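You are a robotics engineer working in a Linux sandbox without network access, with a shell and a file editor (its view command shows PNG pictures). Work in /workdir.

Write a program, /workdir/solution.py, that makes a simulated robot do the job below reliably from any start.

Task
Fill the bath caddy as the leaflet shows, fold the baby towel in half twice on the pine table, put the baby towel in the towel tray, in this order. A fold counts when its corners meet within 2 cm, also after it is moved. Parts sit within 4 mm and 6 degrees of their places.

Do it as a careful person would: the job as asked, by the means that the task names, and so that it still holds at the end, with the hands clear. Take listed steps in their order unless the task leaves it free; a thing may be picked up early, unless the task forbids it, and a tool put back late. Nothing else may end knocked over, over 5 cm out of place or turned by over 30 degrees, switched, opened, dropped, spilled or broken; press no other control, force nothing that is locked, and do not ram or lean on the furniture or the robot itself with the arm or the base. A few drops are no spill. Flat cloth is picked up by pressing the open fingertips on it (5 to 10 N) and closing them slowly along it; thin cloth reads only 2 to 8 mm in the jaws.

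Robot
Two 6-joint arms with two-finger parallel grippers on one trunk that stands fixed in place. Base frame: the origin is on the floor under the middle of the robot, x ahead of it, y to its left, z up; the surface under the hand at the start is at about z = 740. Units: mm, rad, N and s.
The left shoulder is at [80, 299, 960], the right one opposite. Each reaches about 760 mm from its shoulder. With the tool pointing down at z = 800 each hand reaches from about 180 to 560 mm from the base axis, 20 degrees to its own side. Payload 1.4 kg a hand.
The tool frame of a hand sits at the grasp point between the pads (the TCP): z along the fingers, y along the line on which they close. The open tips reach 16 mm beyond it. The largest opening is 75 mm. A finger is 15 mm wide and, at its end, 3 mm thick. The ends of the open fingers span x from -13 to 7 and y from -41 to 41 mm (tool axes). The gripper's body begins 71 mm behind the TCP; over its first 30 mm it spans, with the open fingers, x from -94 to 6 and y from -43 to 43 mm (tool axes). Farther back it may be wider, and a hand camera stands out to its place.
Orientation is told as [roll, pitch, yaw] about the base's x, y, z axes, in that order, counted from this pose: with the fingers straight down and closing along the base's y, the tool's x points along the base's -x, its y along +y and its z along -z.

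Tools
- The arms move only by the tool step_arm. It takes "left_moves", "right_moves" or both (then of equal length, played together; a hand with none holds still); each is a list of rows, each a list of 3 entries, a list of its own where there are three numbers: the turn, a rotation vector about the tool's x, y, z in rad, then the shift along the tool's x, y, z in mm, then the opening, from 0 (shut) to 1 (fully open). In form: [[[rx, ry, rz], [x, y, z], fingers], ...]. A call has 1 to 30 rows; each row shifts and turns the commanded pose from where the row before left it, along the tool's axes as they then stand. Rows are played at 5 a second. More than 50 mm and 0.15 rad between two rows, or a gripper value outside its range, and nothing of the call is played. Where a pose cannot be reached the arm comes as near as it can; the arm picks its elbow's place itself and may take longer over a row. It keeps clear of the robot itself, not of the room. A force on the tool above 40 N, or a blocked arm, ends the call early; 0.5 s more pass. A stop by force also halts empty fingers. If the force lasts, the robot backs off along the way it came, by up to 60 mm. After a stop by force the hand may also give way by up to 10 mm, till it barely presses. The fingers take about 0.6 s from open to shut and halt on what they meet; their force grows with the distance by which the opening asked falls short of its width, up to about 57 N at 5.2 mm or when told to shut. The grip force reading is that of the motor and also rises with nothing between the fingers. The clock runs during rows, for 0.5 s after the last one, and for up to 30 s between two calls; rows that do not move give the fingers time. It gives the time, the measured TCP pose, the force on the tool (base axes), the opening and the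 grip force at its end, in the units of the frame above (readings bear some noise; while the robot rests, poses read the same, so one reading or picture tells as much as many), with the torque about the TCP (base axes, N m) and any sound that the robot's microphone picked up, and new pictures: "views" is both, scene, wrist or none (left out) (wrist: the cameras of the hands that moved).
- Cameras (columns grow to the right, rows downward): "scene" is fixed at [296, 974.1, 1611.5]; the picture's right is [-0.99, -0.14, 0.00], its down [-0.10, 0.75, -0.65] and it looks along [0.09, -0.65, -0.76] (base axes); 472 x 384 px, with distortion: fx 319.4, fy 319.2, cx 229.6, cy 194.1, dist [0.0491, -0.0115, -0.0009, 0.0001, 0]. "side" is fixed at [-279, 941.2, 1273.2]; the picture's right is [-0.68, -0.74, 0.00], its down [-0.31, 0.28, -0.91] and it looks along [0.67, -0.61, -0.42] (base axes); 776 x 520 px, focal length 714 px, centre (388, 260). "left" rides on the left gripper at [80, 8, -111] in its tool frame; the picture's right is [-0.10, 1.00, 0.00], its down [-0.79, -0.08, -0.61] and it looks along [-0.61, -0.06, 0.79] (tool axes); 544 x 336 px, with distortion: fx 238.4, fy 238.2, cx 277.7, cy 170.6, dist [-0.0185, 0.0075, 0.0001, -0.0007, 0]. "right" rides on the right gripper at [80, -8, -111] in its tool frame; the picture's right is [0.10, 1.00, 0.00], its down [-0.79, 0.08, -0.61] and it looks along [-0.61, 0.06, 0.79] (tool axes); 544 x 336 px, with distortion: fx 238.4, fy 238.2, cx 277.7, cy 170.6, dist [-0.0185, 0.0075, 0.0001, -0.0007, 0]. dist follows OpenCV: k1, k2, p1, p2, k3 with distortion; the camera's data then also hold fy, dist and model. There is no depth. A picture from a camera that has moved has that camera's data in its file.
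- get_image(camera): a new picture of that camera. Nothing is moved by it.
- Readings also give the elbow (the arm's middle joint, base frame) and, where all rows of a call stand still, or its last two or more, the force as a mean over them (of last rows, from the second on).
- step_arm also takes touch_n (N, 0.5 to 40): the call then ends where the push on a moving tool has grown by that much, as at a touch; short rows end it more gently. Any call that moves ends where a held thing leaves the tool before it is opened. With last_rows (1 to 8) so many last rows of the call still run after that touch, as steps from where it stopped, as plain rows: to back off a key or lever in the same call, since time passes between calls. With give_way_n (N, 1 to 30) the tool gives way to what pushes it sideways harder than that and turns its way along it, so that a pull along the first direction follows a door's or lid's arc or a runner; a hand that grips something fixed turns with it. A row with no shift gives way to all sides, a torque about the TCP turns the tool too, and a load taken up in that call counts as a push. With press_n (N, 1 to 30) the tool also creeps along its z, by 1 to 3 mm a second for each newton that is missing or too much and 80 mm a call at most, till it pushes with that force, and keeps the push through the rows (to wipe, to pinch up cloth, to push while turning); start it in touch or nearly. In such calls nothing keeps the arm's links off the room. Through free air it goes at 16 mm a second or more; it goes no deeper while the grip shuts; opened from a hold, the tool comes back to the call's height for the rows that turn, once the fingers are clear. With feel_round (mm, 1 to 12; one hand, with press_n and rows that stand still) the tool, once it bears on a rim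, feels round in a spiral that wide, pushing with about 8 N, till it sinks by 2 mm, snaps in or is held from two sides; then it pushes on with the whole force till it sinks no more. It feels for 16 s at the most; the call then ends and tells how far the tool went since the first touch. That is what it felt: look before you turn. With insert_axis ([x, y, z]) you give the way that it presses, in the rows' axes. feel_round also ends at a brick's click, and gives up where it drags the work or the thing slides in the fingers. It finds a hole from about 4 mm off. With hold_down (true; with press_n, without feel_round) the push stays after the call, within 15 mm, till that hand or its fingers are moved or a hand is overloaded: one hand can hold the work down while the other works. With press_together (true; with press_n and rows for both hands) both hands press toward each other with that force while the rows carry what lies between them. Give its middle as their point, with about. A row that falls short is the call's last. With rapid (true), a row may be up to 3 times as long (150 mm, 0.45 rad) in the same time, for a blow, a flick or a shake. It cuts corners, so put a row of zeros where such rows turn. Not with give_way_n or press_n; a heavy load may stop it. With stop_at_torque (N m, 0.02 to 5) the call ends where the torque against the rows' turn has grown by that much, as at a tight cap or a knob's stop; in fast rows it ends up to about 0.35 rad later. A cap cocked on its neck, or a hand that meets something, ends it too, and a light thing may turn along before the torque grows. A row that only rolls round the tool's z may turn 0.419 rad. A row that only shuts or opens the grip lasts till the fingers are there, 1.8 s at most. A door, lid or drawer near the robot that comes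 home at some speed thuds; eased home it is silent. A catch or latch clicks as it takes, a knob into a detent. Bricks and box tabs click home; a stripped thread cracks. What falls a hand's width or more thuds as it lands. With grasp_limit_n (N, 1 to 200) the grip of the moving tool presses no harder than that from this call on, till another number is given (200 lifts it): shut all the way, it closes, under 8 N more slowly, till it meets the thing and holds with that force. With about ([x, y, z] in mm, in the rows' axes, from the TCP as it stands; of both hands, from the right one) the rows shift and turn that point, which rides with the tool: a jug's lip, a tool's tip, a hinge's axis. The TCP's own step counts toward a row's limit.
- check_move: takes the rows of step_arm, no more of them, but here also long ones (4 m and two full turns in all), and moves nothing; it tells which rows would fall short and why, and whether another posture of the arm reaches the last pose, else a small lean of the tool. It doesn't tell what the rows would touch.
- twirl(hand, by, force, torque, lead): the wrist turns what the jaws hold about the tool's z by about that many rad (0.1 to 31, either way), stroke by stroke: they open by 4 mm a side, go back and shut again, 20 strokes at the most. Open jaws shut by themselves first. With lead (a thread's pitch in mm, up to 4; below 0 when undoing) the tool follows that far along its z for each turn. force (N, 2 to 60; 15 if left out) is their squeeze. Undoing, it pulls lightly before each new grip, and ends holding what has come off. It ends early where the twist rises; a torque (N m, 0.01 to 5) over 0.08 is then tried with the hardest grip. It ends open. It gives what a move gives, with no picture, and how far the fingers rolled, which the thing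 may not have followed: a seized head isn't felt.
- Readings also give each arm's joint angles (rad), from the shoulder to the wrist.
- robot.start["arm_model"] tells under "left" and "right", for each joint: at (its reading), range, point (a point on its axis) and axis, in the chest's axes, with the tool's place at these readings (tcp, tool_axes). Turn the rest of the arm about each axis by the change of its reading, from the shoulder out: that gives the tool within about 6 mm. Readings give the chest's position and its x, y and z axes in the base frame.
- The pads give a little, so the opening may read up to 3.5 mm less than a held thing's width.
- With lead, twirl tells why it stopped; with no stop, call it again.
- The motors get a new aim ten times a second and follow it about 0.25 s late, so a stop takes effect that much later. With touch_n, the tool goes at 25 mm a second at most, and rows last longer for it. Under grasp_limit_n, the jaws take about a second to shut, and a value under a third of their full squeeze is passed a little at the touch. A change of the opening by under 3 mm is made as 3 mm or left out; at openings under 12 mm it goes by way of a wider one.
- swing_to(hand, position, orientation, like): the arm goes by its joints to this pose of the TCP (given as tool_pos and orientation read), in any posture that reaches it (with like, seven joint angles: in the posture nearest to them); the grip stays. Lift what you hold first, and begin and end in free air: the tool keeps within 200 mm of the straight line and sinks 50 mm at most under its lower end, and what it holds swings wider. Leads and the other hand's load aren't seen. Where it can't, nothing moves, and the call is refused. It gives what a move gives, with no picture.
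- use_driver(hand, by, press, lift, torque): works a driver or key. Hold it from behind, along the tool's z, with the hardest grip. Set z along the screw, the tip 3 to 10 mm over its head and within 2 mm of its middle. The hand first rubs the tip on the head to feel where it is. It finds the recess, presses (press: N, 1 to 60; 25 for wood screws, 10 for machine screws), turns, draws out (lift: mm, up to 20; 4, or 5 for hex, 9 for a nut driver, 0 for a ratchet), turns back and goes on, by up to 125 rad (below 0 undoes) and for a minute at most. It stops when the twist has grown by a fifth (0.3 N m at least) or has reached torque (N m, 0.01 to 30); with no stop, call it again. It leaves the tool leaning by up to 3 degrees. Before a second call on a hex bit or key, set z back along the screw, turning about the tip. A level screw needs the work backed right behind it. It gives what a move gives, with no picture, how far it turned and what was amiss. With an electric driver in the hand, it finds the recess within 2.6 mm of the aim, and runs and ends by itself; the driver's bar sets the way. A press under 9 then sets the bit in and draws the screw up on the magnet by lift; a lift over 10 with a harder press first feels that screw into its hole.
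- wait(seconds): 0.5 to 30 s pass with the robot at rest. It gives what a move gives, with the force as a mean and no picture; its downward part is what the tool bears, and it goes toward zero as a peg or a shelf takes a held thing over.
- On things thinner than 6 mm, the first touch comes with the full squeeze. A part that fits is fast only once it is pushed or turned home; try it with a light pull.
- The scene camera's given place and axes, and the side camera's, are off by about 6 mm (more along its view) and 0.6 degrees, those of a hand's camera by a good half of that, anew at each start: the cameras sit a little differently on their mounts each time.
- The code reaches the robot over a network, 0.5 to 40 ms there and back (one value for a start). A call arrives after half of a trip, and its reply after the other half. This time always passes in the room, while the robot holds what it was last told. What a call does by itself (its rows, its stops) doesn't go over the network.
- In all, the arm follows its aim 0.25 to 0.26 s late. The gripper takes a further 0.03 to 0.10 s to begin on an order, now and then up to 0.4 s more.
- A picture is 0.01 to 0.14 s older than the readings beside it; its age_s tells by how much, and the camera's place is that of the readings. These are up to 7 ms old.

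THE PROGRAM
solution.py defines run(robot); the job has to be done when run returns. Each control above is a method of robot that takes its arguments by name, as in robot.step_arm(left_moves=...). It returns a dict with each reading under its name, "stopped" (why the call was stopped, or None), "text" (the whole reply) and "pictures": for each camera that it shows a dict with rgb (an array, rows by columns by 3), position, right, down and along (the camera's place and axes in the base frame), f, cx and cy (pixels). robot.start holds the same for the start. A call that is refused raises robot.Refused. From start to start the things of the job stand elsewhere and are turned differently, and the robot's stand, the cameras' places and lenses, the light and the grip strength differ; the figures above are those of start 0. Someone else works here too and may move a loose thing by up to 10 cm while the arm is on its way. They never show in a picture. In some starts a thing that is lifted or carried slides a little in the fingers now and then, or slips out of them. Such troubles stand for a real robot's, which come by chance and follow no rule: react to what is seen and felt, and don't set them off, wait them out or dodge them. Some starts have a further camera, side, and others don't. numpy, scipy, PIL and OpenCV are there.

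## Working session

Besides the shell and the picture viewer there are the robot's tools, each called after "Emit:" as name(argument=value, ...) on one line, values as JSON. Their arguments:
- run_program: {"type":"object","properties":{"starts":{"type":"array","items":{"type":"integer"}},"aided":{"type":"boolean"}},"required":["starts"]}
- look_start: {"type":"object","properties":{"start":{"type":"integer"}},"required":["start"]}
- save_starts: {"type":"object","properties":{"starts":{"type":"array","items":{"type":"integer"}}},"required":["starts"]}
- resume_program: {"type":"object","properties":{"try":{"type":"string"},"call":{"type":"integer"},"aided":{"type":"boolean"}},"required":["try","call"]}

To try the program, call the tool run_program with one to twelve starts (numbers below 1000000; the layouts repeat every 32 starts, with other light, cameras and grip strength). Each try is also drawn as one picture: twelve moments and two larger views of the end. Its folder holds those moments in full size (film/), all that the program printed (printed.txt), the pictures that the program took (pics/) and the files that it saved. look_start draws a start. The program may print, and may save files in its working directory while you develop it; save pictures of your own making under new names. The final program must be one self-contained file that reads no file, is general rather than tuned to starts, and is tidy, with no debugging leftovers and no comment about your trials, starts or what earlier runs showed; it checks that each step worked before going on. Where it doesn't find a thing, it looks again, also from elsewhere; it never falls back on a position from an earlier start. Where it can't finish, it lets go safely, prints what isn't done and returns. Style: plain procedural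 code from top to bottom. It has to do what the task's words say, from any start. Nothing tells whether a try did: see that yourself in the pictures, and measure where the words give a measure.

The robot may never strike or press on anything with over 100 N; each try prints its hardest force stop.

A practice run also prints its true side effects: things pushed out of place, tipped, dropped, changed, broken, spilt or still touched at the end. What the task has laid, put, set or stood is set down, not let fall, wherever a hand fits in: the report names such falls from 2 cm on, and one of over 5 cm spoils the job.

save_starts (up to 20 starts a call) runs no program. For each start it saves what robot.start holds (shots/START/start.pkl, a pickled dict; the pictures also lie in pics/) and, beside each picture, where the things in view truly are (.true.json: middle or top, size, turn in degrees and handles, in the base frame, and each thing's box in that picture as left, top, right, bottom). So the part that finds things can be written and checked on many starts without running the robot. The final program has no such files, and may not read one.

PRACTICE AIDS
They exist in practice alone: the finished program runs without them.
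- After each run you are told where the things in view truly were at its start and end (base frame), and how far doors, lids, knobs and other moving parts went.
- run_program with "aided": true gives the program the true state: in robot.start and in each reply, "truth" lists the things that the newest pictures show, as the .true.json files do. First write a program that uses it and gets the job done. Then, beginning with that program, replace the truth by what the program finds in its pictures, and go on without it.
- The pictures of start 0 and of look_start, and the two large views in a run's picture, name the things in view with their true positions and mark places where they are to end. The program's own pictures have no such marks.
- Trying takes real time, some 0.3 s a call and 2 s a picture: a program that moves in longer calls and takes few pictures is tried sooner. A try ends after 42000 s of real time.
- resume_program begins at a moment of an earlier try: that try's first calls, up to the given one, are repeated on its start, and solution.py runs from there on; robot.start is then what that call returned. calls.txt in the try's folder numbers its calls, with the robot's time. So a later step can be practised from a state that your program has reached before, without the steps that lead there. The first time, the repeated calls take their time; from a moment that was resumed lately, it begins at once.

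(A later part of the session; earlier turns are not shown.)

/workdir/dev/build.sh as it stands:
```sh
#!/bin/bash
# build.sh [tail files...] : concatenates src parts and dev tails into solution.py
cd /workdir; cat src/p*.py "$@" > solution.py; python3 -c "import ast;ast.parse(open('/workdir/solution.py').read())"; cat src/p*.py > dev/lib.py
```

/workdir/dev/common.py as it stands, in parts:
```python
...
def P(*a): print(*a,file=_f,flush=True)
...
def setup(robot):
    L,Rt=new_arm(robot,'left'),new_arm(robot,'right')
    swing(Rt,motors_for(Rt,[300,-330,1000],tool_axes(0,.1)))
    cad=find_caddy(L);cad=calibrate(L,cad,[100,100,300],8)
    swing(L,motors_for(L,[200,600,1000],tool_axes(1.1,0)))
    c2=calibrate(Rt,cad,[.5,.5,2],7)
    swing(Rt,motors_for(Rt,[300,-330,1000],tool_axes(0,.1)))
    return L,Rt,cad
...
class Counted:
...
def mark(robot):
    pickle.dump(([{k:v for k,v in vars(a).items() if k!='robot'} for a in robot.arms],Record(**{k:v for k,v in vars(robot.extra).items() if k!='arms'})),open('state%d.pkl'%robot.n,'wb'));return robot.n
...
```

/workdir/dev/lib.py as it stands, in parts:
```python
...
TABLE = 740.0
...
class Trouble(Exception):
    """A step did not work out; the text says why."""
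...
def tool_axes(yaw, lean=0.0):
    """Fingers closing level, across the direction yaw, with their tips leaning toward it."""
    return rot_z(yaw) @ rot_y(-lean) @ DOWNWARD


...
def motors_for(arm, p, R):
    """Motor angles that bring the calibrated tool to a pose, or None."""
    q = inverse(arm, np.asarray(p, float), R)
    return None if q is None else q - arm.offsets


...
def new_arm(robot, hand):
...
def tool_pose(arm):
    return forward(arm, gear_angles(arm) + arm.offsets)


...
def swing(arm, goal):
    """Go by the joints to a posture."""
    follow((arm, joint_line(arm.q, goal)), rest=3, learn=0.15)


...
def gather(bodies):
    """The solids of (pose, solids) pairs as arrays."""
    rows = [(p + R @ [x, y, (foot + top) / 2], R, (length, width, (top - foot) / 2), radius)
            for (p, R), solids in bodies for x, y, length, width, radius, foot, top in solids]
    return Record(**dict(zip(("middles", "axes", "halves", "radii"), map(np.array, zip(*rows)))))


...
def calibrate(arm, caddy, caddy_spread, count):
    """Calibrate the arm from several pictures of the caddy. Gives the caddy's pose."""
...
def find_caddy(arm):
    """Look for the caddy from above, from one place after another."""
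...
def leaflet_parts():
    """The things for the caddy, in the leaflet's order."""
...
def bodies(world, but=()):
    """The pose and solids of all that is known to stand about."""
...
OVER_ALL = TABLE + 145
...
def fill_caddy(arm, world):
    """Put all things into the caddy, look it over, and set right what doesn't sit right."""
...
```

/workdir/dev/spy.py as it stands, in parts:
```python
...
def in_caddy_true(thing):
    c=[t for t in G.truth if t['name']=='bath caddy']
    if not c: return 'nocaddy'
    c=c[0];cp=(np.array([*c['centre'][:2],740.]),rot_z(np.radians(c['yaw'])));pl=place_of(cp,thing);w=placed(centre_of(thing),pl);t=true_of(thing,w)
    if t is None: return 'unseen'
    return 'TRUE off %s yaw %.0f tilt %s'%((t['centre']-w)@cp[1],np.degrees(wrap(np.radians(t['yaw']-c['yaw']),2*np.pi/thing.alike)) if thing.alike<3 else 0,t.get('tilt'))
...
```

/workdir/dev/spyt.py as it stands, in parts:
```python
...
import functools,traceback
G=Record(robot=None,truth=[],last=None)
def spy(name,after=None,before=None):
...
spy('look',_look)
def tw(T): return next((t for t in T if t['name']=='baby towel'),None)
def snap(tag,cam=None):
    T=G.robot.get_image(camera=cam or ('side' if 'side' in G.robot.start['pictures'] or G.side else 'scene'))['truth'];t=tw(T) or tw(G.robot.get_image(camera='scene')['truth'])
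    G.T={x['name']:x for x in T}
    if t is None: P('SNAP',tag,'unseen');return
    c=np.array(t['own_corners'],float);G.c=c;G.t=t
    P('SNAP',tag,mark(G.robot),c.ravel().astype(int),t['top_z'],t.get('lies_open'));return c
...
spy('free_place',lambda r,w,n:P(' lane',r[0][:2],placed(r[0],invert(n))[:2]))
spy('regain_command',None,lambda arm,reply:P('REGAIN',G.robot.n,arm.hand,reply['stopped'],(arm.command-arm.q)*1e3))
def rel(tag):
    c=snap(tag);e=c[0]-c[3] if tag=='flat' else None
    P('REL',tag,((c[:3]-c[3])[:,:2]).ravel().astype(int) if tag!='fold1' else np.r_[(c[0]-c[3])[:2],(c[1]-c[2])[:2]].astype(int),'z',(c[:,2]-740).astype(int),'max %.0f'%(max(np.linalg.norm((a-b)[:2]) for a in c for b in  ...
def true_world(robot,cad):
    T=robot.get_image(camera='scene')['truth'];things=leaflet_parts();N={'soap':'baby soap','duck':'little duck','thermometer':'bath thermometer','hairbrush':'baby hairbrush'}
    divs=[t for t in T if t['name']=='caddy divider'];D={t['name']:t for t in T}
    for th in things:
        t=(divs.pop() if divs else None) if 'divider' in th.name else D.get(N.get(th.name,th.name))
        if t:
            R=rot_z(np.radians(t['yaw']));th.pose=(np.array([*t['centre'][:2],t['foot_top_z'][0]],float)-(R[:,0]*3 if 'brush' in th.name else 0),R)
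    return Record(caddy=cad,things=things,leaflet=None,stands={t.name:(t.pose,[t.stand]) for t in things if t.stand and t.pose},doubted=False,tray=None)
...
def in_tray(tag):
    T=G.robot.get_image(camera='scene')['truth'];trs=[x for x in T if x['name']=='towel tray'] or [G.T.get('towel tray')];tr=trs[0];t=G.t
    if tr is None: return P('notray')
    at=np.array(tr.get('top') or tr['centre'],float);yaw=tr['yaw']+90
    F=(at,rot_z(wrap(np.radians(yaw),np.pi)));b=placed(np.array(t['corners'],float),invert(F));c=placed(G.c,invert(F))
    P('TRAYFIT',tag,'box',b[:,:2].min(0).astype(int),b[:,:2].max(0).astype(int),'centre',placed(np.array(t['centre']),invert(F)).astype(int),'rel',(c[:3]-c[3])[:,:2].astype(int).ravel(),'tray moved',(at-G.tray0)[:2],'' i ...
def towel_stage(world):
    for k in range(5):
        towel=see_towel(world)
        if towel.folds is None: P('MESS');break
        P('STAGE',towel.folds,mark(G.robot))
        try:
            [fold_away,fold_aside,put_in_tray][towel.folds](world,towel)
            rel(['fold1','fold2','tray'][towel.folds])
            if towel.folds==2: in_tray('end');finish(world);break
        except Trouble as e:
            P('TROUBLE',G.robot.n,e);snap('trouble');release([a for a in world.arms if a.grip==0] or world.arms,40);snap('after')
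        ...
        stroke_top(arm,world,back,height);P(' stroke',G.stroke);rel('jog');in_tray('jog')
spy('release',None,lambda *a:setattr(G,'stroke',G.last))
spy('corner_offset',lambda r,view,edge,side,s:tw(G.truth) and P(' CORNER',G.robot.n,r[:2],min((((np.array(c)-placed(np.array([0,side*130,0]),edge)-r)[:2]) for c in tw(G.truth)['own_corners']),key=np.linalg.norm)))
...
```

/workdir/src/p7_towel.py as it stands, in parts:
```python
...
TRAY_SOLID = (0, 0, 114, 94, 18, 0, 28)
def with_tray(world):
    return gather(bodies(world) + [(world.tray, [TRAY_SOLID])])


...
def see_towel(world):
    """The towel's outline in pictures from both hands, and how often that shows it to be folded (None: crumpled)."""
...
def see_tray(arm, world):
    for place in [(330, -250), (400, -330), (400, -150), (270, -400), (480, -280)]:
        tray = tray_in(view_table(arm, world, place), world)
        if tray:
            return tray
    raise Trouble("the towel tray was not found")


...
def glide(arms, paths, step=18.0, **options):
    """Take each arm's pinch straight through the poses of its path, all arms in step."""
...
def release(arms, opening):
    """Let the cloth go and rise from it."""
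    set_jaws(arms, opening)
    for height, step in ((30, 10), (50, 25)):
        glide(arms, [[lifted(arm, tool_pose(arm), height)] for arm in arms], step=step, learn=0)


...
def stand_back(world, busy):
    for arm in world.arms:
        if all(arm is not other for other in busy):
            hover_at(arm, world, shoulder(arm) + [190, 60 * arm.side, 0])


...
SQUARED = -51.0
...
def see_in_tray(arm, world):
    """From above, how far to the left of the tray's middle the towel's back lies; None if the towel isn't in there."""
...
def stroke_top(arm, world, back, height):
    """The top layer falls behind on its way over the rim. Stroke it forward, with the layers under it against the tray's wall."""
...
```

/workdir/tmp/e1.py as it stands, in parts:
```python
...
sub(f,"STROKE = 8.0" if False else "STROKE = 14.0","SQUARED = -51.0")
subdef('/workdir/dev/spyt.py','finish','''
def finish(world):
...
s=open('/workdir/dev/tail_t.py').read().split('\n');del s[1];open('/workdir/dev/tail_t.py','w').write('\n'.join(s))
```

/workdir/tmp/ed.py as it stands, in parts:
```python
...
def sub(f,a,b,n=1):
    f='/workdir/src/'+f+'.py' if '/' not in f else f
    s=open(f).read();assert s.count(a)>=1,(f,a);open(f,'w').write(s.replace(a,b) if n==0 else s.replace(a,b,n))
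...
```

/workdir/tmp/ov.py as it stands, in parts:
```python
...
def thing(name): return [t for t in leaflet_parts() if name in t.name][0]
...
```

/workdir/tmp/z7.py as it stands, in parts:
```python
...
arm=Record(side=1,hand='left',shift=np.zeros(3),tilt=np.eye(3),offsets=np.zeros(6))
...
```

```bash
cd /workdir && cat src/p1_arm.py
```

```text
# ---------------------------------------------------------------- kinematics

DOWNWARD = np.diag([-1.0, 1.0, -1.0])
WRIST_TO_TCP = np.array([44.0, 0.0, 166.3])
FOREARM = np.hypot(60.0, 245.0)
JOINT_LOW = np.array([-1.9, -1.535, 0.035, -1.535, -1.535, -2.059])
JOINT_HIGH = np.array([1.9, 2.059, 3.054, 1.535, 1.535, 2.059])


def rot_x(a):
    c, s = np.cos(a), np.sin(a)
    return np.array([[1, 0, 0], [0, c, -s], [0, s, c]])


def rot_y(a):
    c, s = np.cos(a), np.sin(a)
    return np.array([[c, 0, s], [0, 1, 0], [-s, 0, c]])


def rot_z(a):
    c, s = np.cos(a), np.sin(a)
    return np.array([[c, -s, 0], [s, c, 0], [0, 0, 1]])


def rot(vector):
    return cv2.Rodrigues(np.array(vector, float))[0]


def rot_vector(R):
    return Rotation.from_matrix(R).as_rotvec()


def unit(vector):
    return vector / np.linalg.norm(vector)


def wrap(a, period=2 * np.pi):
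    return (a + period / 2) % period - period / 2


def yaw_of(R):
    return np.arctan2(R[1, 0], R[0, 0])


def compose(a, b):
    return a[0] + a[1] @ b[0], a[1] @ b[1]


def invert(pose):
    return -pose[1].T @ pose[0], pose[1].T


def placed(points, pose):
    return points @ pose[1].T + pose[0]


def tool_axes(yaw, lean=0.0):
    """Fingers closing level, across the direction yaw, with their tips leaning toward it."""
    return rot_z(yaw) @ rot_y(-lean) @ DOWNWARD


def shoulder(arm):
    return np.array([60.0, 300.0 * arm.side, 960.0]) + arm.shift


def as_drawn(arm):
    """The arm without its calibration, as its readings have it."""
    return Record(side=arm.side, shift=np.zeros(3), tilt=np.eye(3))


def heading(arm, point):
    return np.arctan2(point[1] - 300.0 * arm.side, point[0] - 60.0)


def chain(arm, q):
    """The tool's pose, and a point on and the direction of each joint's axis."""
    base = arm.tilt @ rot_z(q[0])
    upper = base @ rot_y(q[1])
    fore = upper @ rot_y(q[2])
    hand = fore @ rot_y(q[3])
    R = hand @ rot_x(q[4]) @ rot_z(q[5])
    points = shoulder(arm) + np.cumsum(
        [np.zeros(3), base[:, 0] * 20, upper[:, 2] * 264, fore @ [-60, 0, 245], hand[:, 2] * 74, np.zeros(3)], 0)
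    axes = np.array([base[:, 2], base[:, 1], base[:, 1], base[:, 1], hand[:, 0], R[:, 2]])
    return points[5] + R @ WRIST_TO_TCP, R, points, axes


def forward(arm, q):
    return chain(arm, q)[:2]


def inverse(arm, p, R):
    """Joint angles for a tool pose, or None beyond the arm's length."""
    w = (p - R @ WRIST_TO_TCP - shoulder(arm)) @ arm.tilt
    turn = np.arctan2(w[1], w[0])
    M = rot_z(-turn) @ arm.tilt.T @ R
    pitch = np.arctan2(M[0, 2], M[2, 2]) % (2 * np.pi)
    N = rot_y(-pitch) @ M
    u, v = np.hypot(w[0], w[1]) - 20 - 74 * np.sin(pitch), w[2] - 74 * np.cos(pitch)
    c = (u * u + v * v - 264 ** 2 - FOREARM ** 2) / (2 * 264 * FOREARM)
    if abs(c) > 1:
        return None
    bend = np.arccos(c)
    q1 = np.arctan2(u, v) - np.arctan2(FOREARM * np.sin(bend), 264 + FOREARM * np.cos(bend))
    q2 = bend + np.arctan2(60, 245)
    return np.array([turn, q1, q2, pitch - q1 - q2, np.arctan2(-N[1, 2], N[2, 2]), np.arctan2(-N[0, 1], N[0, 0])])


def motors_for(arm, p, R):
    """Motor angles that bring the calibrated tool to a pose, or None."""
    q = inverse(arm, np.asarray(p, float), R)
    return None if q is None else q - arm.offsets


def slack(q):
    """How far a posture is from the ends of the joints and from the stretched elbow."""
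    if q is None:
        return -1.0
    return min((q - JOINT_LOW).min(), (JOINT_HIGH - q).min(), (q[2] - 0.42) / 2)


def elbow_bend(arm, q):
    """The elbow's angle, less what a forward shift of the shoulder takes of it. Under about 1, the tool strays from its readings."""
    return 0.24 + np.arccos(min(np.cos(q[2] - 0.24) + max(arm.shift[0], 0) / 129, 1))


def reaches(arm, p, R, margin=0.04):
    return slack(motors_for(arm, p, R)) > margin


# -------------------------------------------------------------------- motion
# A joint sticks until its command leads it by a certain angle. That lead is added
# to the commands, and trimmed from the readings wherever the arm stops in free air.

GEAR_PLAY = np.array([0.35, 0.06, 0.025, 0.06, 0.1, 0.12])
PLAY_ENDS = np.array([0.008, 0.04, 0.03, 0.03, 0.03, 0.03])
RUN_IN = np.array([[0.006, 0.008, 0.012, 0.012, 0.008, 0.01], [0.006, 0.026, 0.012, 0.012, 0.008, 0.01]])
ROW_UNITS = np.repeat([np.radians(0.01), 0.1], 3)


def read_pose(reply, hand):
    R = Rotation.from_euler("xyz", reply[hand + "_orientation"]).as_matrix() @ DOWNWARD
    return np.array(reply[hand + "_tool_pos"], float), R


def take_readings(arm, reply):
    q = inverse(as_drawn(arm), *read_pose(reply, arm.hand))
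    arm.q = arm.q if q is None else q
    arm.width = reply[arm.hand + "_gripper_width"]


def new_arm(robot, hand):
    arm = Record(robot=robot, hand=hand, side=1 if hand == "left" else -1, grip=1.0, q=None,
                 offsets=np.zeros(6), shift=np.zeros(3), tilt=np.eye(3), trim=np.zeros((2, 6)), remainder=np.zeros(6))
    take_readings(arm, robot.start)
    arm.command = arm.q.copy()
    p, R = read_pose(robot.start, hand)
    view = view_of(robot.start["pictures"][hand])
    arm.mount = arm.given_mount = (R.T @ (view.p - p), R.T @ view.R)
    return arm


def gear_angles(arm):
    """The motor angles less the play that the motors' pull takes up."""
    return arm.q - GEAR_PLAY * np.clip(arm.command - arm.q, -PLAY_ENDS, PLAY_ENDS)


def tool_pose(arm):
    return forward(arm, gear_angles(arm) + arm.offsets)


def leads(arm, q):
    """The leads at which the joints begin to turn backward (row 0) and forward (row 1)."""
    reach = np.linalg.norm((chain(arm, q)[2][4] - shoulder(arm))[:2])
    band = np.array([6.5, 6 + 0.048 * reach, 16.5, 18, 16, 13]) * 1e-3
    middle = np.array([0, -4, 0, -1, 0, 0]) * 1e-3
    return np.array([middle - band, middle + band]) + arm.trim


def row_between(arm, a, b, grip):
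    """The row from one joint command to another; what its rounding loses is carried over."""
    (pa, Ra), (pb, Rb) = forward(arm, a), forward(arm, b)
    wanted = np.r_[rot_vector(Ra.T @ Rb), Ra.T @ (pb - pa)] + arm.remainder
    row = np.round(wanted / ROW_UNITS) * ROW_UNITS
    arm.remainder = wanted - row
    return [row[:3].tolist(), row[3:].tolist(), float(grip)]


def row_size(arm, a, b):
    """The way between two joint commands, as a share of the longest row."""
    (pa, Ra), (pb, Rb) = forward(arm, a), forward(arm, b)
    return max(np.linalg.norm(pb - pa) / 45, np.linalg.norm(rot_vector(Ra.T @ Rb)) / 0.135)


def regain_command(arm, reply):
    """Where the arm stopped or fell short, the command is unknown: set it to the pose that the arm has."""
    arm.command, arm.remainder = arm.q.copy(), np.zeros(6)
    try:
        take_readings(arm, arm.robot.swing_to(hand=arm.hand, position=reply[arm.hand + "_tool_pos"], like=reply[arm.hand + "_joint angles"],
                                              orientation=reply[arm.hand + "_orientation"]))
    except arm.robot.Refused:
        pass


def play(tracks, **options):
    """Send joint commands. A track is (arm, commands, openings); all are equally long."""
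    arms = [track[0] for track in tracks]
    rows, sent = [], [[arm.command for arm in arms]]
    for k in range(len(tracks[0][1])):
        starts, goals = sent[-1], [np.clip(track[1][k], JOINT_LOW + 0.002, JOINT_HIGH - 0.002) for track in tracks]
        parts = 1
        while any(row_size(arm, a + (b - a) * n / parts, a + (b - a) * (n + 1) / parts) > 1
                  for arm, a, b in zip(arms, starts, goals) for n in range(parts)):
            parts += 1
        for n in range(parts):
            sent.append([a + (b - a) * (n + 1) / parts for a, b in zip(starts, goals)])
            rows.append([row_between(arm, a, b, track[2][k]) for arm, a, b, track in zip(arms, sent[-2], sent[-1], tracks)])
    for first in range(0, len(rows), 30):
        last = min(first + 30, len(rows))
        moves = {arm.hand + "_moves": [row[i] for row in rows[first:last]] for i, arm in enumerate(arms)}
        try:
            reply = arms[0].robot.step_arm(**moves, **options)
        except arms[0].robot.Refused as refusal:
            raise Trouble("a move was refused: %s" % refusal)
        for i, arm in enumerate(arms):
            take_readings(arm, reply)
            arm.command, arm.grip = sent[last][i], rows[last - 1][i][2]
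        if reply["stopped"]:
            for arm in arms:
                regain_command(arm, reply)
            raise Trouble(str(reply["stopped"]))
    return reply


def with_leads(arm, postures):
    """Commands that make the joints follow a list of postures, and each joint's last run in one direction."""
    lead, at, run, commands = arm.command - arm.q, arm.q.copy(), np.zeros(6), []
    for q in postures:
        step = np.where(np.abs(q - at) > 0.0012, q - at, 0)
        backward, onward = leads(arm, q)
        lead = np.where(step > 0, onward, np.where(step < 0, backward, lead))
        run = np.where(run * step < 0, step, run + step)
        at = at + step
        commands.append(at + lead)
    return commands, run


def follow(*tracks, rest=1, learn=0.15, settle=0, **options):
    """Run (arm, postures) tracks together and come to rest; learn is 0 where the tool may touch something.
    Settling rows hardly move, and even out the scatter of the last step."""
    plans = [(arm, *with_leads(arm, postures)) for arm, postures in tracks]
    ends = [0.0005 * (k % 2) for k in range(1, settle + 1)] + [0] * rest
    reply = play([(arm, commands + [commands[-1] + end * np.sign(run) for end in ends], [arm.grip] * (len(commands) + len(ends)))
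                  for arm, commands, run in plans], **options)
    for (arm, postures), (_, _, run) in zip(tracks, plans):
        for j in np.flatnonzero(np.abs(run) > 0.003):
            arm.trim[int(run[j] > 0), j] += learn * np.clip(postures[-1][j] - arm.q[j], -0.02, 0.02)
        arm.trim = arm.trim.clip(-0.03, 0.03)
        if learn and np.abs(postures[-1] - arm.q).max() > 0.05:
            regain_command(arm, reply)
            arm.trim[:] = 0
    return reply


def line(arm, start, end, step, about=np.zeros(3), count=None):
    """Postures on the straight way between two tool poses; about is the tool's point that goes straight."""
    (pa, Ra), (pb, Rb) = start, end
    a, b = pa + Ra @ about, np.asarray(pb, float) + Rb @ about
    turn = rot_vector(Ra.T @ Rb)
    count = count or int(max(np.linalg.norm(b - a) / step, np.linalg.norm(turn) / (step * 0.004))) + 1
    postures = []
    for k in range(1, count + 1):
        R = Ra @ rot(turn * k / count)
        postures.append(motors_for(arm, a + (b - a) * k / count - R @ about, R))
    if min(slack(q) for q in postures) < -0.03:
        raise Trouble("a pose is out of reach")
    return postures


def run_in(arm, p, R, back, rows=4):
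    """Postures that come to a pose from p + back so that every joint ends turning one known way."""
    goal, start = motors_for(arm, p, R), motors_for(arm, p + back, R)
    if goal is None or start is None:
        raise Trouble("a pose is out of reach")
    way = np.where(goal - start < -0.002, -1, 1)
    span = way * np.maximum(np.abs(goal - start), np.where(way > 0, RUN_IN[1], RUN_IN[0]))
    return [goal - span * k / rows for k in (rows, *range(rows, -1, -1))]


def move(arm, p, R, back=None, within=2.0, tries=4, step=30.0, about=np.zeros(3)):
    """Go straight to a pose. With back, arrive from that offset, again and again till the tool's
    point about is within so many mm. Gives the error left."""
    p = np.asarray(p, float)
    if back is None:
        follow((arm, line(arm, tool_pose(arm), (p, R), step, about)))
    for attempt in range(0 if back is None else tries):
        way = line(arm, tool_pose(arm), (p + back, R), step, about)[:-1]
        follow((arm, way + run_in(arm, p, R, back)), learn=0.6 / (1 + 0.4 * attempt), settle=4)
        error = miss(arm, p, R, about)
        if np.linalg.norm(error - 0.6 * back * (error @ back) / (back @ back)) < within:
            break
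        if attempt and np.linalg.norm(error) > 9:
            raise Trouble("the hand did not get to its goal")
    return miss(arm, p, R, about)


def miss(arm, p, R, about=np.zeros(3)):
    """The way from where the tool's point about is to where a pose puts it."""
    at, axes = tool_pose(arm)
    return p - at + (R - axes) @ about


def sink(arm, p, R, about, depth):
    """From a pose that was reached from above, go on down step by step till the tool bears on something.
    Gives the way from that pose to where the tool's point about met it, or to the end."""
    before = motors_for(arm, p, R)
    lead, ways = arm.command - before, [-miss(arm, p, R, about)]
    drops = np.unique(np.minimum(np.cumsum([0, 3, 3, 3, 3] + [4] * 20), depth))
    for k in range(1, len(drops)):
        q = line(arm, (p, R), (p - drops[k] * UP, R), 0, count=1)[0]
        play([(arm, [q + lead + end * np.sign(q - before) for end in (0, 0.0005, 0, 0)], [arm.grip] * 4)])
        ways.append(-miss(arm, p, R, about))
        if k > 2 and ways[k - 2][2] - ways[k][2] < 0.45 * (drops[k] - drops[k - 2]):
            return np.r_[ways[k - 1][:2], ways[k][2]]
        before = q
    return ways[-1]


def joint_line(start, goal, step=0.09):
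    count = int(np.abs(goal - start).max() / step) + 1
    return [start + (goal - start) * (k + 1) / count for k in range(count)]


def swing(arm, goal):
    """Go by the joints to a posture."""
    follow((arm, joint_line(arm.q, goal)), rest=3, learn=0.15)


def set_fingers(arm, opening, rows=1, **options):
    """Go to an opening in mm, evenly over so many rows."""
    grips = np.linspace(min(arm.grip, max(arm.width, opening) / 75), opening / 75, rows + 1)[1:].clip(0, 1)
    return play([(arm, [arm.command] * (rows + 1), [*grips, grips[-1]])], **options)
```

```bash
cd /workdir && grep -n "^def \|^[A-Z_]* = " src/p1b_solids.py src/p2_cam.py src/p3_see.py src/p4_things.py src/p5_plan.py | cut -c1-170; sed -n '/^def find_caddy/,$p' src/p2_cam.py; sed -n '/^def bodies/,/^def route/p' src/p5_plan.py | head -70
```

```text
src/p1b_solids.py:7:def gather(bodies):
src/p1b_solids.py:14:def clearance(spheres, solids):
src/p1b_solids.py:22:def screened(eye, points, solids):
src/p2_cam.py:4:def view_of(picture):
src/p2_cam.py:13:def project(view, points, pose=None):
src/p2_cam.py:27:def on_level(view, pixels, z):
src/p2_cam.py:35:def sample(image, pixels):
src/p2_cam.py:42:def in_sight(view, pixels, border=3):
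src/p2_cam.py:49:def from_above(view, image, centre, size, z, scale):
src/p2_cam.py:56:def gripper_mask(rgb):
src/p2_cam.py:67:def look(arm):
src/p2_cam.py:77:def shifted(pose, change):
src/p2_cam.py:82:def robust_step(J, residuals, scale, prior, prior_offset, worth=1.0):
src/p2_cam.py:92:def strongest(profiles, offsets):
src/p2_cam.py:104:CADDY_HOLES = [(-101, 40, 21), (-45, 40, 19.5), (11, 40, 18), (67, 40, 16), (116, 37, 7.25), (116, -35, 8.25)]
src/p2_cam.py:107:def caddy_edges():
src/p2_cam.py:126:CADDY_EDGES = caddy_edges()
src/p2_cam.py:129:def fit_caddy(view, pose, spread, searches, screens=None):
src/p2_cam.py:163:def caddy_candidates(view, centre, size, yaws):
src/p2_cam.py:185:def search_caddy(view, centre, size, yaws, spread):
src/p2_cam.py:194:def solve_calibration(arm, shots, caddy, caddy_spread):
src/p2_cam.py:219:def calibration_postures(arm, caddy, count):
src/p2_cam.py:242:def calibrate(arm, caddy, caddy_spread, count):
src/p2_cam.py:262:def find_caddy(arm):
src/p3_see.py:5:WOOD = np.float32([0.8, 0.675, 0.49])
src/p3_see.py:6:HUES = {"yellow": (49, 9, 0.62), "orange": (21, 9, 0.66), "red": (0, 9, 0.52), "pink": (341, 11, 0.34),
src/p3_see.py:11:def ramp(values, middle, width):
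src/p3_see.py:15:def balance(view):
src/p3_see.py:28:def colour_map(view, colours, roughly=False):
src/p3_see.py:44:def turned(*rings, sides=28):
src/p3_see.py:50:def oval(centre, radii):
src/p3_see.py:55:def block(length, width, *rings):
src/p3_see.py:63:def plate(length, width, height):
src/p3_see.py:67:def facing(view, parts, pose):
src/p3_see.py:77:def hulls(view, parts, pose):
src/p3_see.py:87:def silhouette(view, parts, pose, grow=0):
src/p3_see.py:94:def outline(view, parts, pose, screens):
src/p3_see.py:117:def find_edges(view, colours, pixels, outward, search):
src/p3_see.py:135:def freedom(pose, shifts, turns, frame=None):
src/p3_see.py:142:def fit_outline(views, parts, pose, ways, screens, searches=(8, 5, 3, 2, 2), sheen=0.1):
src/p4_things.py:7:FLOOR = 6.0
src/p4_things.py:8:YAWS = 24
src/p4_things.py:12:def new_thing(name, place, parts, solids, grips, **traits):
src/p4_things.py:18:def bottle(name, colours, x, r, h):
src/p4_things.py:25:def divider(name, x):
src/p4_things.py:31:def leaflet_parts():
src/p4_things.py:56:CADDY_SOLIDS = [(0, 40, 133, 31, 0, 0, 40), (115, 0, 18, 71, 0, 0, 40), (0, -69, 133, 2, 0, 0, 33), (-131, 0, 2, 71, 0, 0, 33),
src/p4_things.py:58:LEAFLET_SLOPE = 0.47
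src/p4_things.py:59:LEAFLET_SOLID = (100, 0, 100, 212, 0, 0, 300)
src/p4_things.py:60:ROBOT_SOLIDS = [(40, 0, 135, 450, 0, 780, 878), (60, 300, 55, 55, 50, 860, 1000), (60, -300, 55, 55, 50, 860, 1000)]
src/p4_things.py:63:def is_upright(pose):
src/p4_things.py:67:def probe_scores(views, probes, spots, turn):
src/p4_things.py:79:def grid(centre, half_x, half_y, step):
src/p4_things.py:83:def colour_spots(views, thing, height, known):
src/p4_things.py:102:def colour_probes(thing):
src/p4_things.py:108:def fit_resting(views, thing, pose, spread, screens, doubt=1):
src/p4_things.py:119:def search_thing(views, thing, tip, others, hints):
src/p4_things.py:143:def find_leaflet(views):
src/p5_plan.py:5:LEANS = np.arange(-1.3, 1.31, 0.1)
src/p5_plan.py:6:APPROACH = 70.0
src/p5_plan.py:8:PALM = np.array([[x, y, -70, 17] for x in (-79, -56, -32, -9) for y in (-28, 0, 28)] + [[-44, 0, z, 33] for z in (-100, -130, -166)]
src/p5_plan.py:12:def finger_spheres(opening):
src/p5_plan.py:23:def hand_spheres(opening):
src/p5_plan.py:27:def arm_spheres(arm, q, spheres):
src/p5_plan.py:34:def bodies(world, but=()):
src/p5_plan.py:43:def obstacles(world, but=()):
src/p5_plan.py:47:def in_caddy(world, point):
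src/p5_plan.py:51:def grip_gap(world, thing):
src/p5_plan.py:56:def lowest(spheres):
src/p5_plan.py:60:def grasps_of(thing):
src/p5_plan.py:79:def grasp_cost(arm, solids, pose, grasp, spheres, lift):
src/p5_plan.py:97:def grasp_costs(arm, solids, pose, grasps, gap, lift):
src/p5_plan.py:102:def ways_to_put(arm, solids, thing, grasps, pose, lift):
src/p5_plan.py:110:def place_of(caddy, thing):
src/p5_plan.py:114:def cheapest(picks, puts, grasps, final):
src/p5_plan.py:120:def free_spot(solids, avoid=()):
src/p5_plan.py:128:def halts(world, thing, solids):
src/p5_plan.py:139:def plan_transfer(arm, world, thing, gone=()):
src/p5_plan.py:162:def plan_aside(arm, world, thing, avoid):
src/p5_plan.py:170:def next_move(arm, world, thing):
src/p5_plan.py:187:def raised(arm, q, spheres, height):
src/p5_plan.py:200:def route(arm, solids, spheres, goal, least):
def find_caddy(arm):
    """Look for the caddy from above, from one place after another."""
    for x, y in [(400, 350), (450, 250), (450, 480), (330, 350), (500, 350)]:
        swing(arm, motors_for(arm, [x, y, 1000], tool_axes(0, 0.1 + max(x - 420, 0) * 0.003)))
        fit = search_caddy(look(arm), np.array([500, y]), (760, 860), np.radians(np.arange(0, 360, 6)), [30, 30, 25, 90, 90, 90])
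        if fit is not None:
            return np.r_[fit[0][0][:2], TABLE], rot_z(yaw_of(fit[0][1]))
    raise Trouble("the caddy was not found")

def bodies(world, but=()):
    """The pose and solids of all that is known to stand about."""
    found = [((np.zeros(3), np.eye(3)), ROBOT_SOLIDS), (world.caddy, CADDY_SOLIDS), *world.stands.values()]
    if world.leaflet is not None:
        found.append(((world.leaflet[0], world.leaflet[1] @ rot_y(np.arctan(LEAFLET_SLOPE))), [LEAFLET_SOLID]))
    return found + [(thing.pose, thing.solids) for thing in world.things
                    if thing.pose is not None and all(thing is not other for other in but)]


def obstacles(world, but=()):
    return gather(bodies(world, but))


def in_caddy(world, point):
    return np.abs(placed(point, invert(world.caddy))[:2] / [133, 71]).max() < 1


def grip_gap(world, thing):
    """How far from each side of a thing the open jaws come down."""
    return 4.0 if in_caddy(world, thing.pose[0]) and not thing.socket else GRIP_GAP


def lowest(spheres):
    return (spheres[:, 2] - spheres[:, 3]).min()


def grasps_of(thing):
    """Every way to hold a thing, with the tool's pose in the thing's frame; those that leave its foot out of sight
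    are disliked, and so are those like one that has failed."""
    own = gather([((np.zeros(3), np.eye(3)), thing.solids)])
    grasps = []
    for number, (point, bite, width, ways, dislike) in enumerate(thing.grips):
        for way in ways:
            for step, lean in enumerate(LEANS):
                R = tool_axes(2 * np.pi * way / YAWS, lean)
                p = point - R[:, 2] * (16 - bite)
                if clearance(np.c_[PALM[:, :3] @ R.T + p, PALM[:, 3]], own) > 1:
                    across, _, along = (placed(thing.points, invert((p, R))) - [80, 8, -111]).T
                    unseen = np.clip(((across / along).max() + 0.12) / 0.03, 0, 3) ** 2
                    tried = sum(number == key[0] and abs(wrap(way - key[1], YAWS)) < 3 and abs(step - key[2]) < 3 for key in thing.spurned)
                    grasps.append(Record(key=(number, way, step), tool=(p, R), point=np.array(point, float), width=width,
                                         dislike=dislike + unseen + 4 * tried))
    return grasps


def grasp_cost(arm, solids, pose, grasp, spheres, lift):
    """How awkward it is to come to a thing at this pose with open jaws, and to lift it; inf if it can't be done."""
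    p, R = compose(pose, grasp.tool)
    if R[2, 2] > -0.2 or abs(R[2, 1]) > 0.3:
        return np.inf
    postures = []
    for offset in (0 * UP, lift * UP, -APPROACH * R[:, 2], lift / 2 * UP, -APPROACH / 2 * R[:, 2]):
        postures.append(motors_for(arm, p + offset, R))
        if slack(postures[-1]) < 0.035:
            return np.inf
    spheres = np.vstack([arm_spheres(arm, q, spheres) for q in postures])
    free, room, bend = clearance(spheres, solids), min(map(slack, postures)), min(elbow_bend(arm, q) for q in postures)
    if free < 0 or lowest(spheres) < TABLE + 0.5:
        return np.inf
    return ((max(10 - free, 0) / 3) ** 2 + (max(0.15 - room, 0) / 0.07) ** 2 + (max(1.15 - bend, 0) / 0.25) ** 2
            + 3 * (1 + R[2, 2]) * (3 if R[2, 0] > 0 else 1) + (postures[0][5] / 2) ** 2)


def grasp_costs(arm, solids, pose, grasps, gap, lift):
    hands = {width: hand_spheres(min(width + 2 * gap, 75)) for width in {grasp.width for grasp in grasps}}
    return np.array([grasp_cost(arm, solids, pose, grasp, hands[grasp.width], lift) for grasp in grasps])


def ways_to_put(arm, solids, thing, grasps, pose, lift):
    """For each grasp, the cost of setting the thing at a pose or at the best one that is alike, and that pose."""
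```

```bash
cd /workdir && cp -r src src_077 && cat >> src/p7_towel.py <<'E'


def square_up(arm, world):
    """Tell whether the towel lies in the tray, and bring its layers together there."""
    for height in (24, 21, 18):
        back = see_in_tray(arm, world)
        if back is None or back > SQUARED:
            return back is not None
        stroke_top(arm, world, back, height)
    return see_in_tray(arm, world) is not None


def let_towel_go(world):
    """After a mishap, lower whatever is still held of the towel, let go and get clear."""
    low = [arm for arm in world.arms if tool_pose(arm)[0][2] < OVER_ALL + 60]
    holding = [arm for arm in low if arm.grip == 0 and arm.width > 0.8]
    try:
        if holding:
            glide(holding, [[(np.r_[p[:2], min(p[2], TABLE + 55)], R)] for p, R in map(tool_pose, holding)], learn=0)
    except Trouble as trouble:
        print("While lowering the towel: %s" % trouble)
    try:
        if low:
            release(low, 44)
    except Trouble as trouble:
        print("While getting clear: %s" % trouble)


def fold_and_put_away(world):
    """Look how far the towel has got and do the next step, till it lies folded in the tray."""
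    see_tray(world.arms[1], world)
    for attempt in range(9):
        towel = see_towel(world)
        if towel.folds is None:
            raise Trouble("the towel lies crumpled")
        world.folds = towel.folds
        try:
            if np.linalg.norm(towel.frame[0] - world.tray[0]) > 50:
                (fold_away, fold_aside, put_in_tray)[towel.folds](world, towel)
            if towel.folds == 2 and square_up(world.arms[1], world):
                return
        except Trouble as trouble:
            print("While handling the towel: %s" % trouble)
            let_towel_go(world)
    raise Trouble("the towel could not be brought any further")
E
cat > src/p8_run.py <<'E'


# ------------------------------------------------------------------- the job

def calibrate_arms(world):
    """Find the caddy, and calibrate one arm after the other on it."""
    left, right = world.arms
    aside = [300, -330, 1000], tool_axes(0, 0.1)
    swing(right, motors_for(right, *aside))
    world.caddy = calibrate(left, find_caddy(left), [100, 100, 300], 8)
    swing(left, motors_for(left, [200, 600, 1000], tool_axes(1.1)))
    calibrate(right, world.caddy, [0.5, 0.5, 2], 7)
    swing(right, motors_for(right, *aside))


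def what_is_left(world):
    """The parts of the job that are not done, for a program that has to stop."""
    left = ["the %s is not in its place in the caddy" % thing.name for thing in world.things if not thing.placed]
    return left + ["the towel is not folded twice"] * (world.folds < 2) + ["the towel is not in the tray"]


def run(robot):
    world = Record(arms=[new_arm(robot, "left"), new_arm(robot, "right")], things=leaflet_parts(),
                   caddy=None, leaflet=None, tray=None, stands={}, doubted=True, folds=0)
    try:
        calibrate_arms(world)
        fill_caddy(world.arms[0], world)
        fold_and_put_away(world)
        print("Done: the caddy is filled, and the towel lies folded in the tray.")
    except Trouble as trouble:
        print("Stopped, because %s. Not done: %s." % (trouble, "; ".join(what_is_left(world))))
    try:
        if world.caddy is not None:
            stand_back(world, [])
    except Trouble as trouble:
        print("While taking the hands away: %s" % trouble)
E
cd tmp && python3 - <<'E'
from ed import *
sub('../src/p7_towel.py','return gather(bodies(world) + [(world.tray, [TRAY_SOLID])])','return gather(bodies(world) + [(world.tray, [TRAY_SOLID])])')
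E
cat ed.py; cat z7.py; cat ../dev/tail_f.py
```

```text
import re
def sub(f,a,b,n=1):
    f='/workdir/src/'+f+'.py' if '/' not in f else f
    s=open(f).read();assert s.count(a)>=1,(f,a);open(f,'w').write(s.replace(a,b) if n==0 else s.replace(a,b,n))
def subdef(f,name,new):
    f='/workdir/src/'+f+'.py' if '/' not in f else f
    s=open(f).read();a=s.index('def %s('%name);m=re.search(r'\n\n\n',s[a:]);b=a+m.start() if m else len(s.rstrip('\n'))
    open(f,'w').write(s[:a]+new.strip('\n')+s[b:] if new.strip() else s[:a]+s[b:].lstrip('\n'))
from data import *
import time
KEYS=['divider0','divider1','soap','jar','duck','yellow','blue','pink','green','brush','thermometer']
def mkworld(s):
    P=poses(s);th=leaflet_parts()
    for t,k in zip(th,KEYS): t.pose=P[k] if t.alike<3 else (P[k][0],np.eye(3))
    st=start(s);V=[balance(view_of(st['pictures']['scene']))];lf=find_leaflet(V)[0]
    return Record(caddy=P['caddy'],things=th,leaflet=lf,stands={t.name:(t.pose,[t.stand]) for t in th if t.stand}),P
arm=Record(side=1,hand='left',shift=np.zeros(3),tilt=np.eye(3),offsets=np.zeros(6))
if __name__=='__main__':
  for s in map(int,sys.argv[1:]):
    w,P=mkworld(s);o=[];t0=time.time()
    for t in w.things:
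        for n in range(5):
            try: m,pl=next_move(arm,w,t)
            except Trouble: o.append(t.name[:5]+' NONE');break
            g=pl.grasp
            if not pl.final or pl.cost>8 or g.key[0] and 'duck' not in t.name: o.append('%s%s %.0f g%d l%.1f%s'%(m.name[:5],'' if pl.final else '>%d,%d'%tuple(pl.goal[0][:2]),pl.cost,g.key[0],LEANS[g.key[2]],' +%.0f'%(pl.goal[0][2]-744) if pl.final and pl.goal[0][2]>745 else ''))
            m.pose=pl.goal
            if pl.final:break
        t.pose=place_of(w.caddy,t);t.placed=True
    if o: print(s,'%.0fs'%(time.time()-t0),'|'.join(o),flush=True)
def run(robot):
    import re
    robot,L,Rt=auto(robot,[('071_start31',73)])
    for a in (L,Rt): regain_command(a,robot.wait(seconds=.5))
    def pose(a,x,y,z,aside,yaw=0): return np.array([x,y,z]),rot_z(yaw)@rot_x(aside)@tool_axes(-a.side*np.pi/2)
    for x,z,al,ar,yc in [(250,900,0,0,100),(250,900,-.05,.25,100),(250,800,-.1,.25,100),(350,800,-.15,.15,50),(400,830,.2,.6,30),(250,900,-.3,.3,30)]:
        rows={};P0={}
        for a,s in((L,al),(Rt,ar)):
            cur=forward(as_drawn(a),a.q);way=[pose(a,x,yc+a.side*170,950,s)]+[pose(a,x,yc+a.side*d,z,s) for d in np.arange(130,60,-2.5)];rr=[]
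            for p,R in way: rr.append([rot_vector(cur[1].T@R).tolist(),(cur[1].T@(p-cur[0])).tolist(),0.0]);cur=(p,R)
            rows[a.hand+'_moves']=rr;P0[a.hand]=way
        t=robot.check_move(**rows)['text'];m=re.search(r'row (\d+)[^;]*other arm',t);k=int(m.group(1))-1 if m else -1
        c=[placed(np.array([80,8*a.side,-111.]),P0[a.hand][k]) for a in (L,Rt)]
        P(x,z,al,ar,'tcp',P0['left'][k][0][1]-P0['right'][k][0][1],'cam',c[0]-c[1],t[:160].replace('\n',' '))
```

```bash
cd /workdir && ls runs/077_start8 | grep -v "^v[0-9]\|^state" ; ls runs/077_start8/film | head -30; head -c 600 runs/077_start8/printed.txt; du -sh runs; df -h . | tail -1; dev/build.sh; cd tmp; python3 z7.py 8 11 15 23
```

```text
calls.txt
film
film.png
log.txt
pics
printed.txt
solution.py
00_0s.png
01_25s.png
02_45s.png
03_73s.png
04_95s.png
05_120s.png
06_143s.png
07_184s.png
08_230s.png
09_275s.png
10_311s.png
11_340s.png
5.1G	runs
/dev/vda        252G  6.9G   75G   9% /
8 15s body >340,340 0 g0 l0.2|soap>436,396 18 g0 l0.0|soap 10 g0 l0.8 +11|cream>415,400 23 g0 l1.0|bath  3 g1 l0.9 +2|shamp 4 g1 l1.1 +2
11 8s bath >385,715 1 g0 l0.4|soap 9 g0 l0.5 +2|duck 11 g0 l0.2 +2|bath  2 g1 l0.7 +2
15 12s body >520,535 0 g0 l0.4|soap>430,715 15 g1 l0.7|duck 14 g1 l-0.1 +2|bath  1 g1 l0.7 +2|hairb 9 g0 l0.0 +2
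23 11s shamp>340,745 1 g0 l0.5|soap>445,550 13 g1 l0.7
```

```bash
cd /workdir && python3 - <<'E'
s=open('dev/spyt.py').read()
a=s.index('G=Record');b=s.index('def tw(T)')
t=s[:a]+'G.last=None;G.keep=True\n'+s[b:]
t=t.replace("spy('regain_command',None,lambda arm,reply:P('REGAIN',G.robot.n,arm.hand,reply['stopped'],(arm.command-arm.q)*1e3))\n","")
a=t.index('def towel_stage');b=t.index("spy('release',None,lambda *a:setattr")
t=t[:a]+'''def _stage(k):
    def before(world,towel): P('STAGE',k,mark(G.robot));G.n0=G.robot.n
    def after(r,world,towel):
        rel(['fold1','fold2','tray'][k])
        if k==2: in_tray('end');P('INTRAY',mark(G.robot))
    spy(['fold_away','fold_aside','put_in_tray'][k],after,before)
for k in range(3): _stage(k)
spy('see_in_tray',lambda r,*a:P('ENDS',G.robot.n,np.round([r or 0],1)))
spy('stroke_top',lambda r,*a:(P(' stroke',G.stroke),rel('jog'),in_tray('jog')))
spy('let_towel_go',lambda r,w:snap('after'),lambda w:(P('TROUBLE',G.robot.n,sys.exc_info()[1]),snap('trouble')))
spy('fold_and_put_away',None,lambda w:(setattr(G,'thing',None),snap('flat')))
'''+t[b:]
open('dev/spyt.py','w').write(t)
E
cat > dev/tail_all.py <<'E'

def _begin(world): G.robot.arms=world.arms;G.robot.extra=world
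spy('calibrate_arms',None,_begin)
def _filled(*a):
    G.truth=G.robot.get_image(camera='scene').get('truth',[])
    for t in G.robot.extra.things: P('END',t.name,t.placed,in_caddy_true(t))
spy('fill_caddy',_filled)
_run=run
def run(robot):
    robot=G.robot=Counted(robot);robot.cap=1500
    try: _run(robot)
    except Exception: P(traceback.format_exc()[-600:])
    except Cap: P('Error: CAP')
    robot.cap=1e9;P('OVER',robot.n)
E
cat > dev/tail_t.py <<'E'

def run(robot):
    robot=Counted(robot);G.robot=robot;L,Rt,cad=setup(robot);robot.arms=[L,Rt];robot.cap=450
    world=robot.extra=true_world(robot,cad);world.arms=[L,Rt];world.folds=0
    try: fold_and_put_away(world)
    except Exception: P(traceback.format_exc()[-400:])
    except Cap: P('Error: CAP')
E
dev/build.sh dev/common.py dev/spy.py dev/spyt.py dev/tail_all.py && python3 -m pyflakes dev/lib.py 2>/dev/null | head; cd tmp && python3 -c "
import sys;sys.path.insert(0,'/workdir');import solution;print('ok')"
```

```text
ok
```

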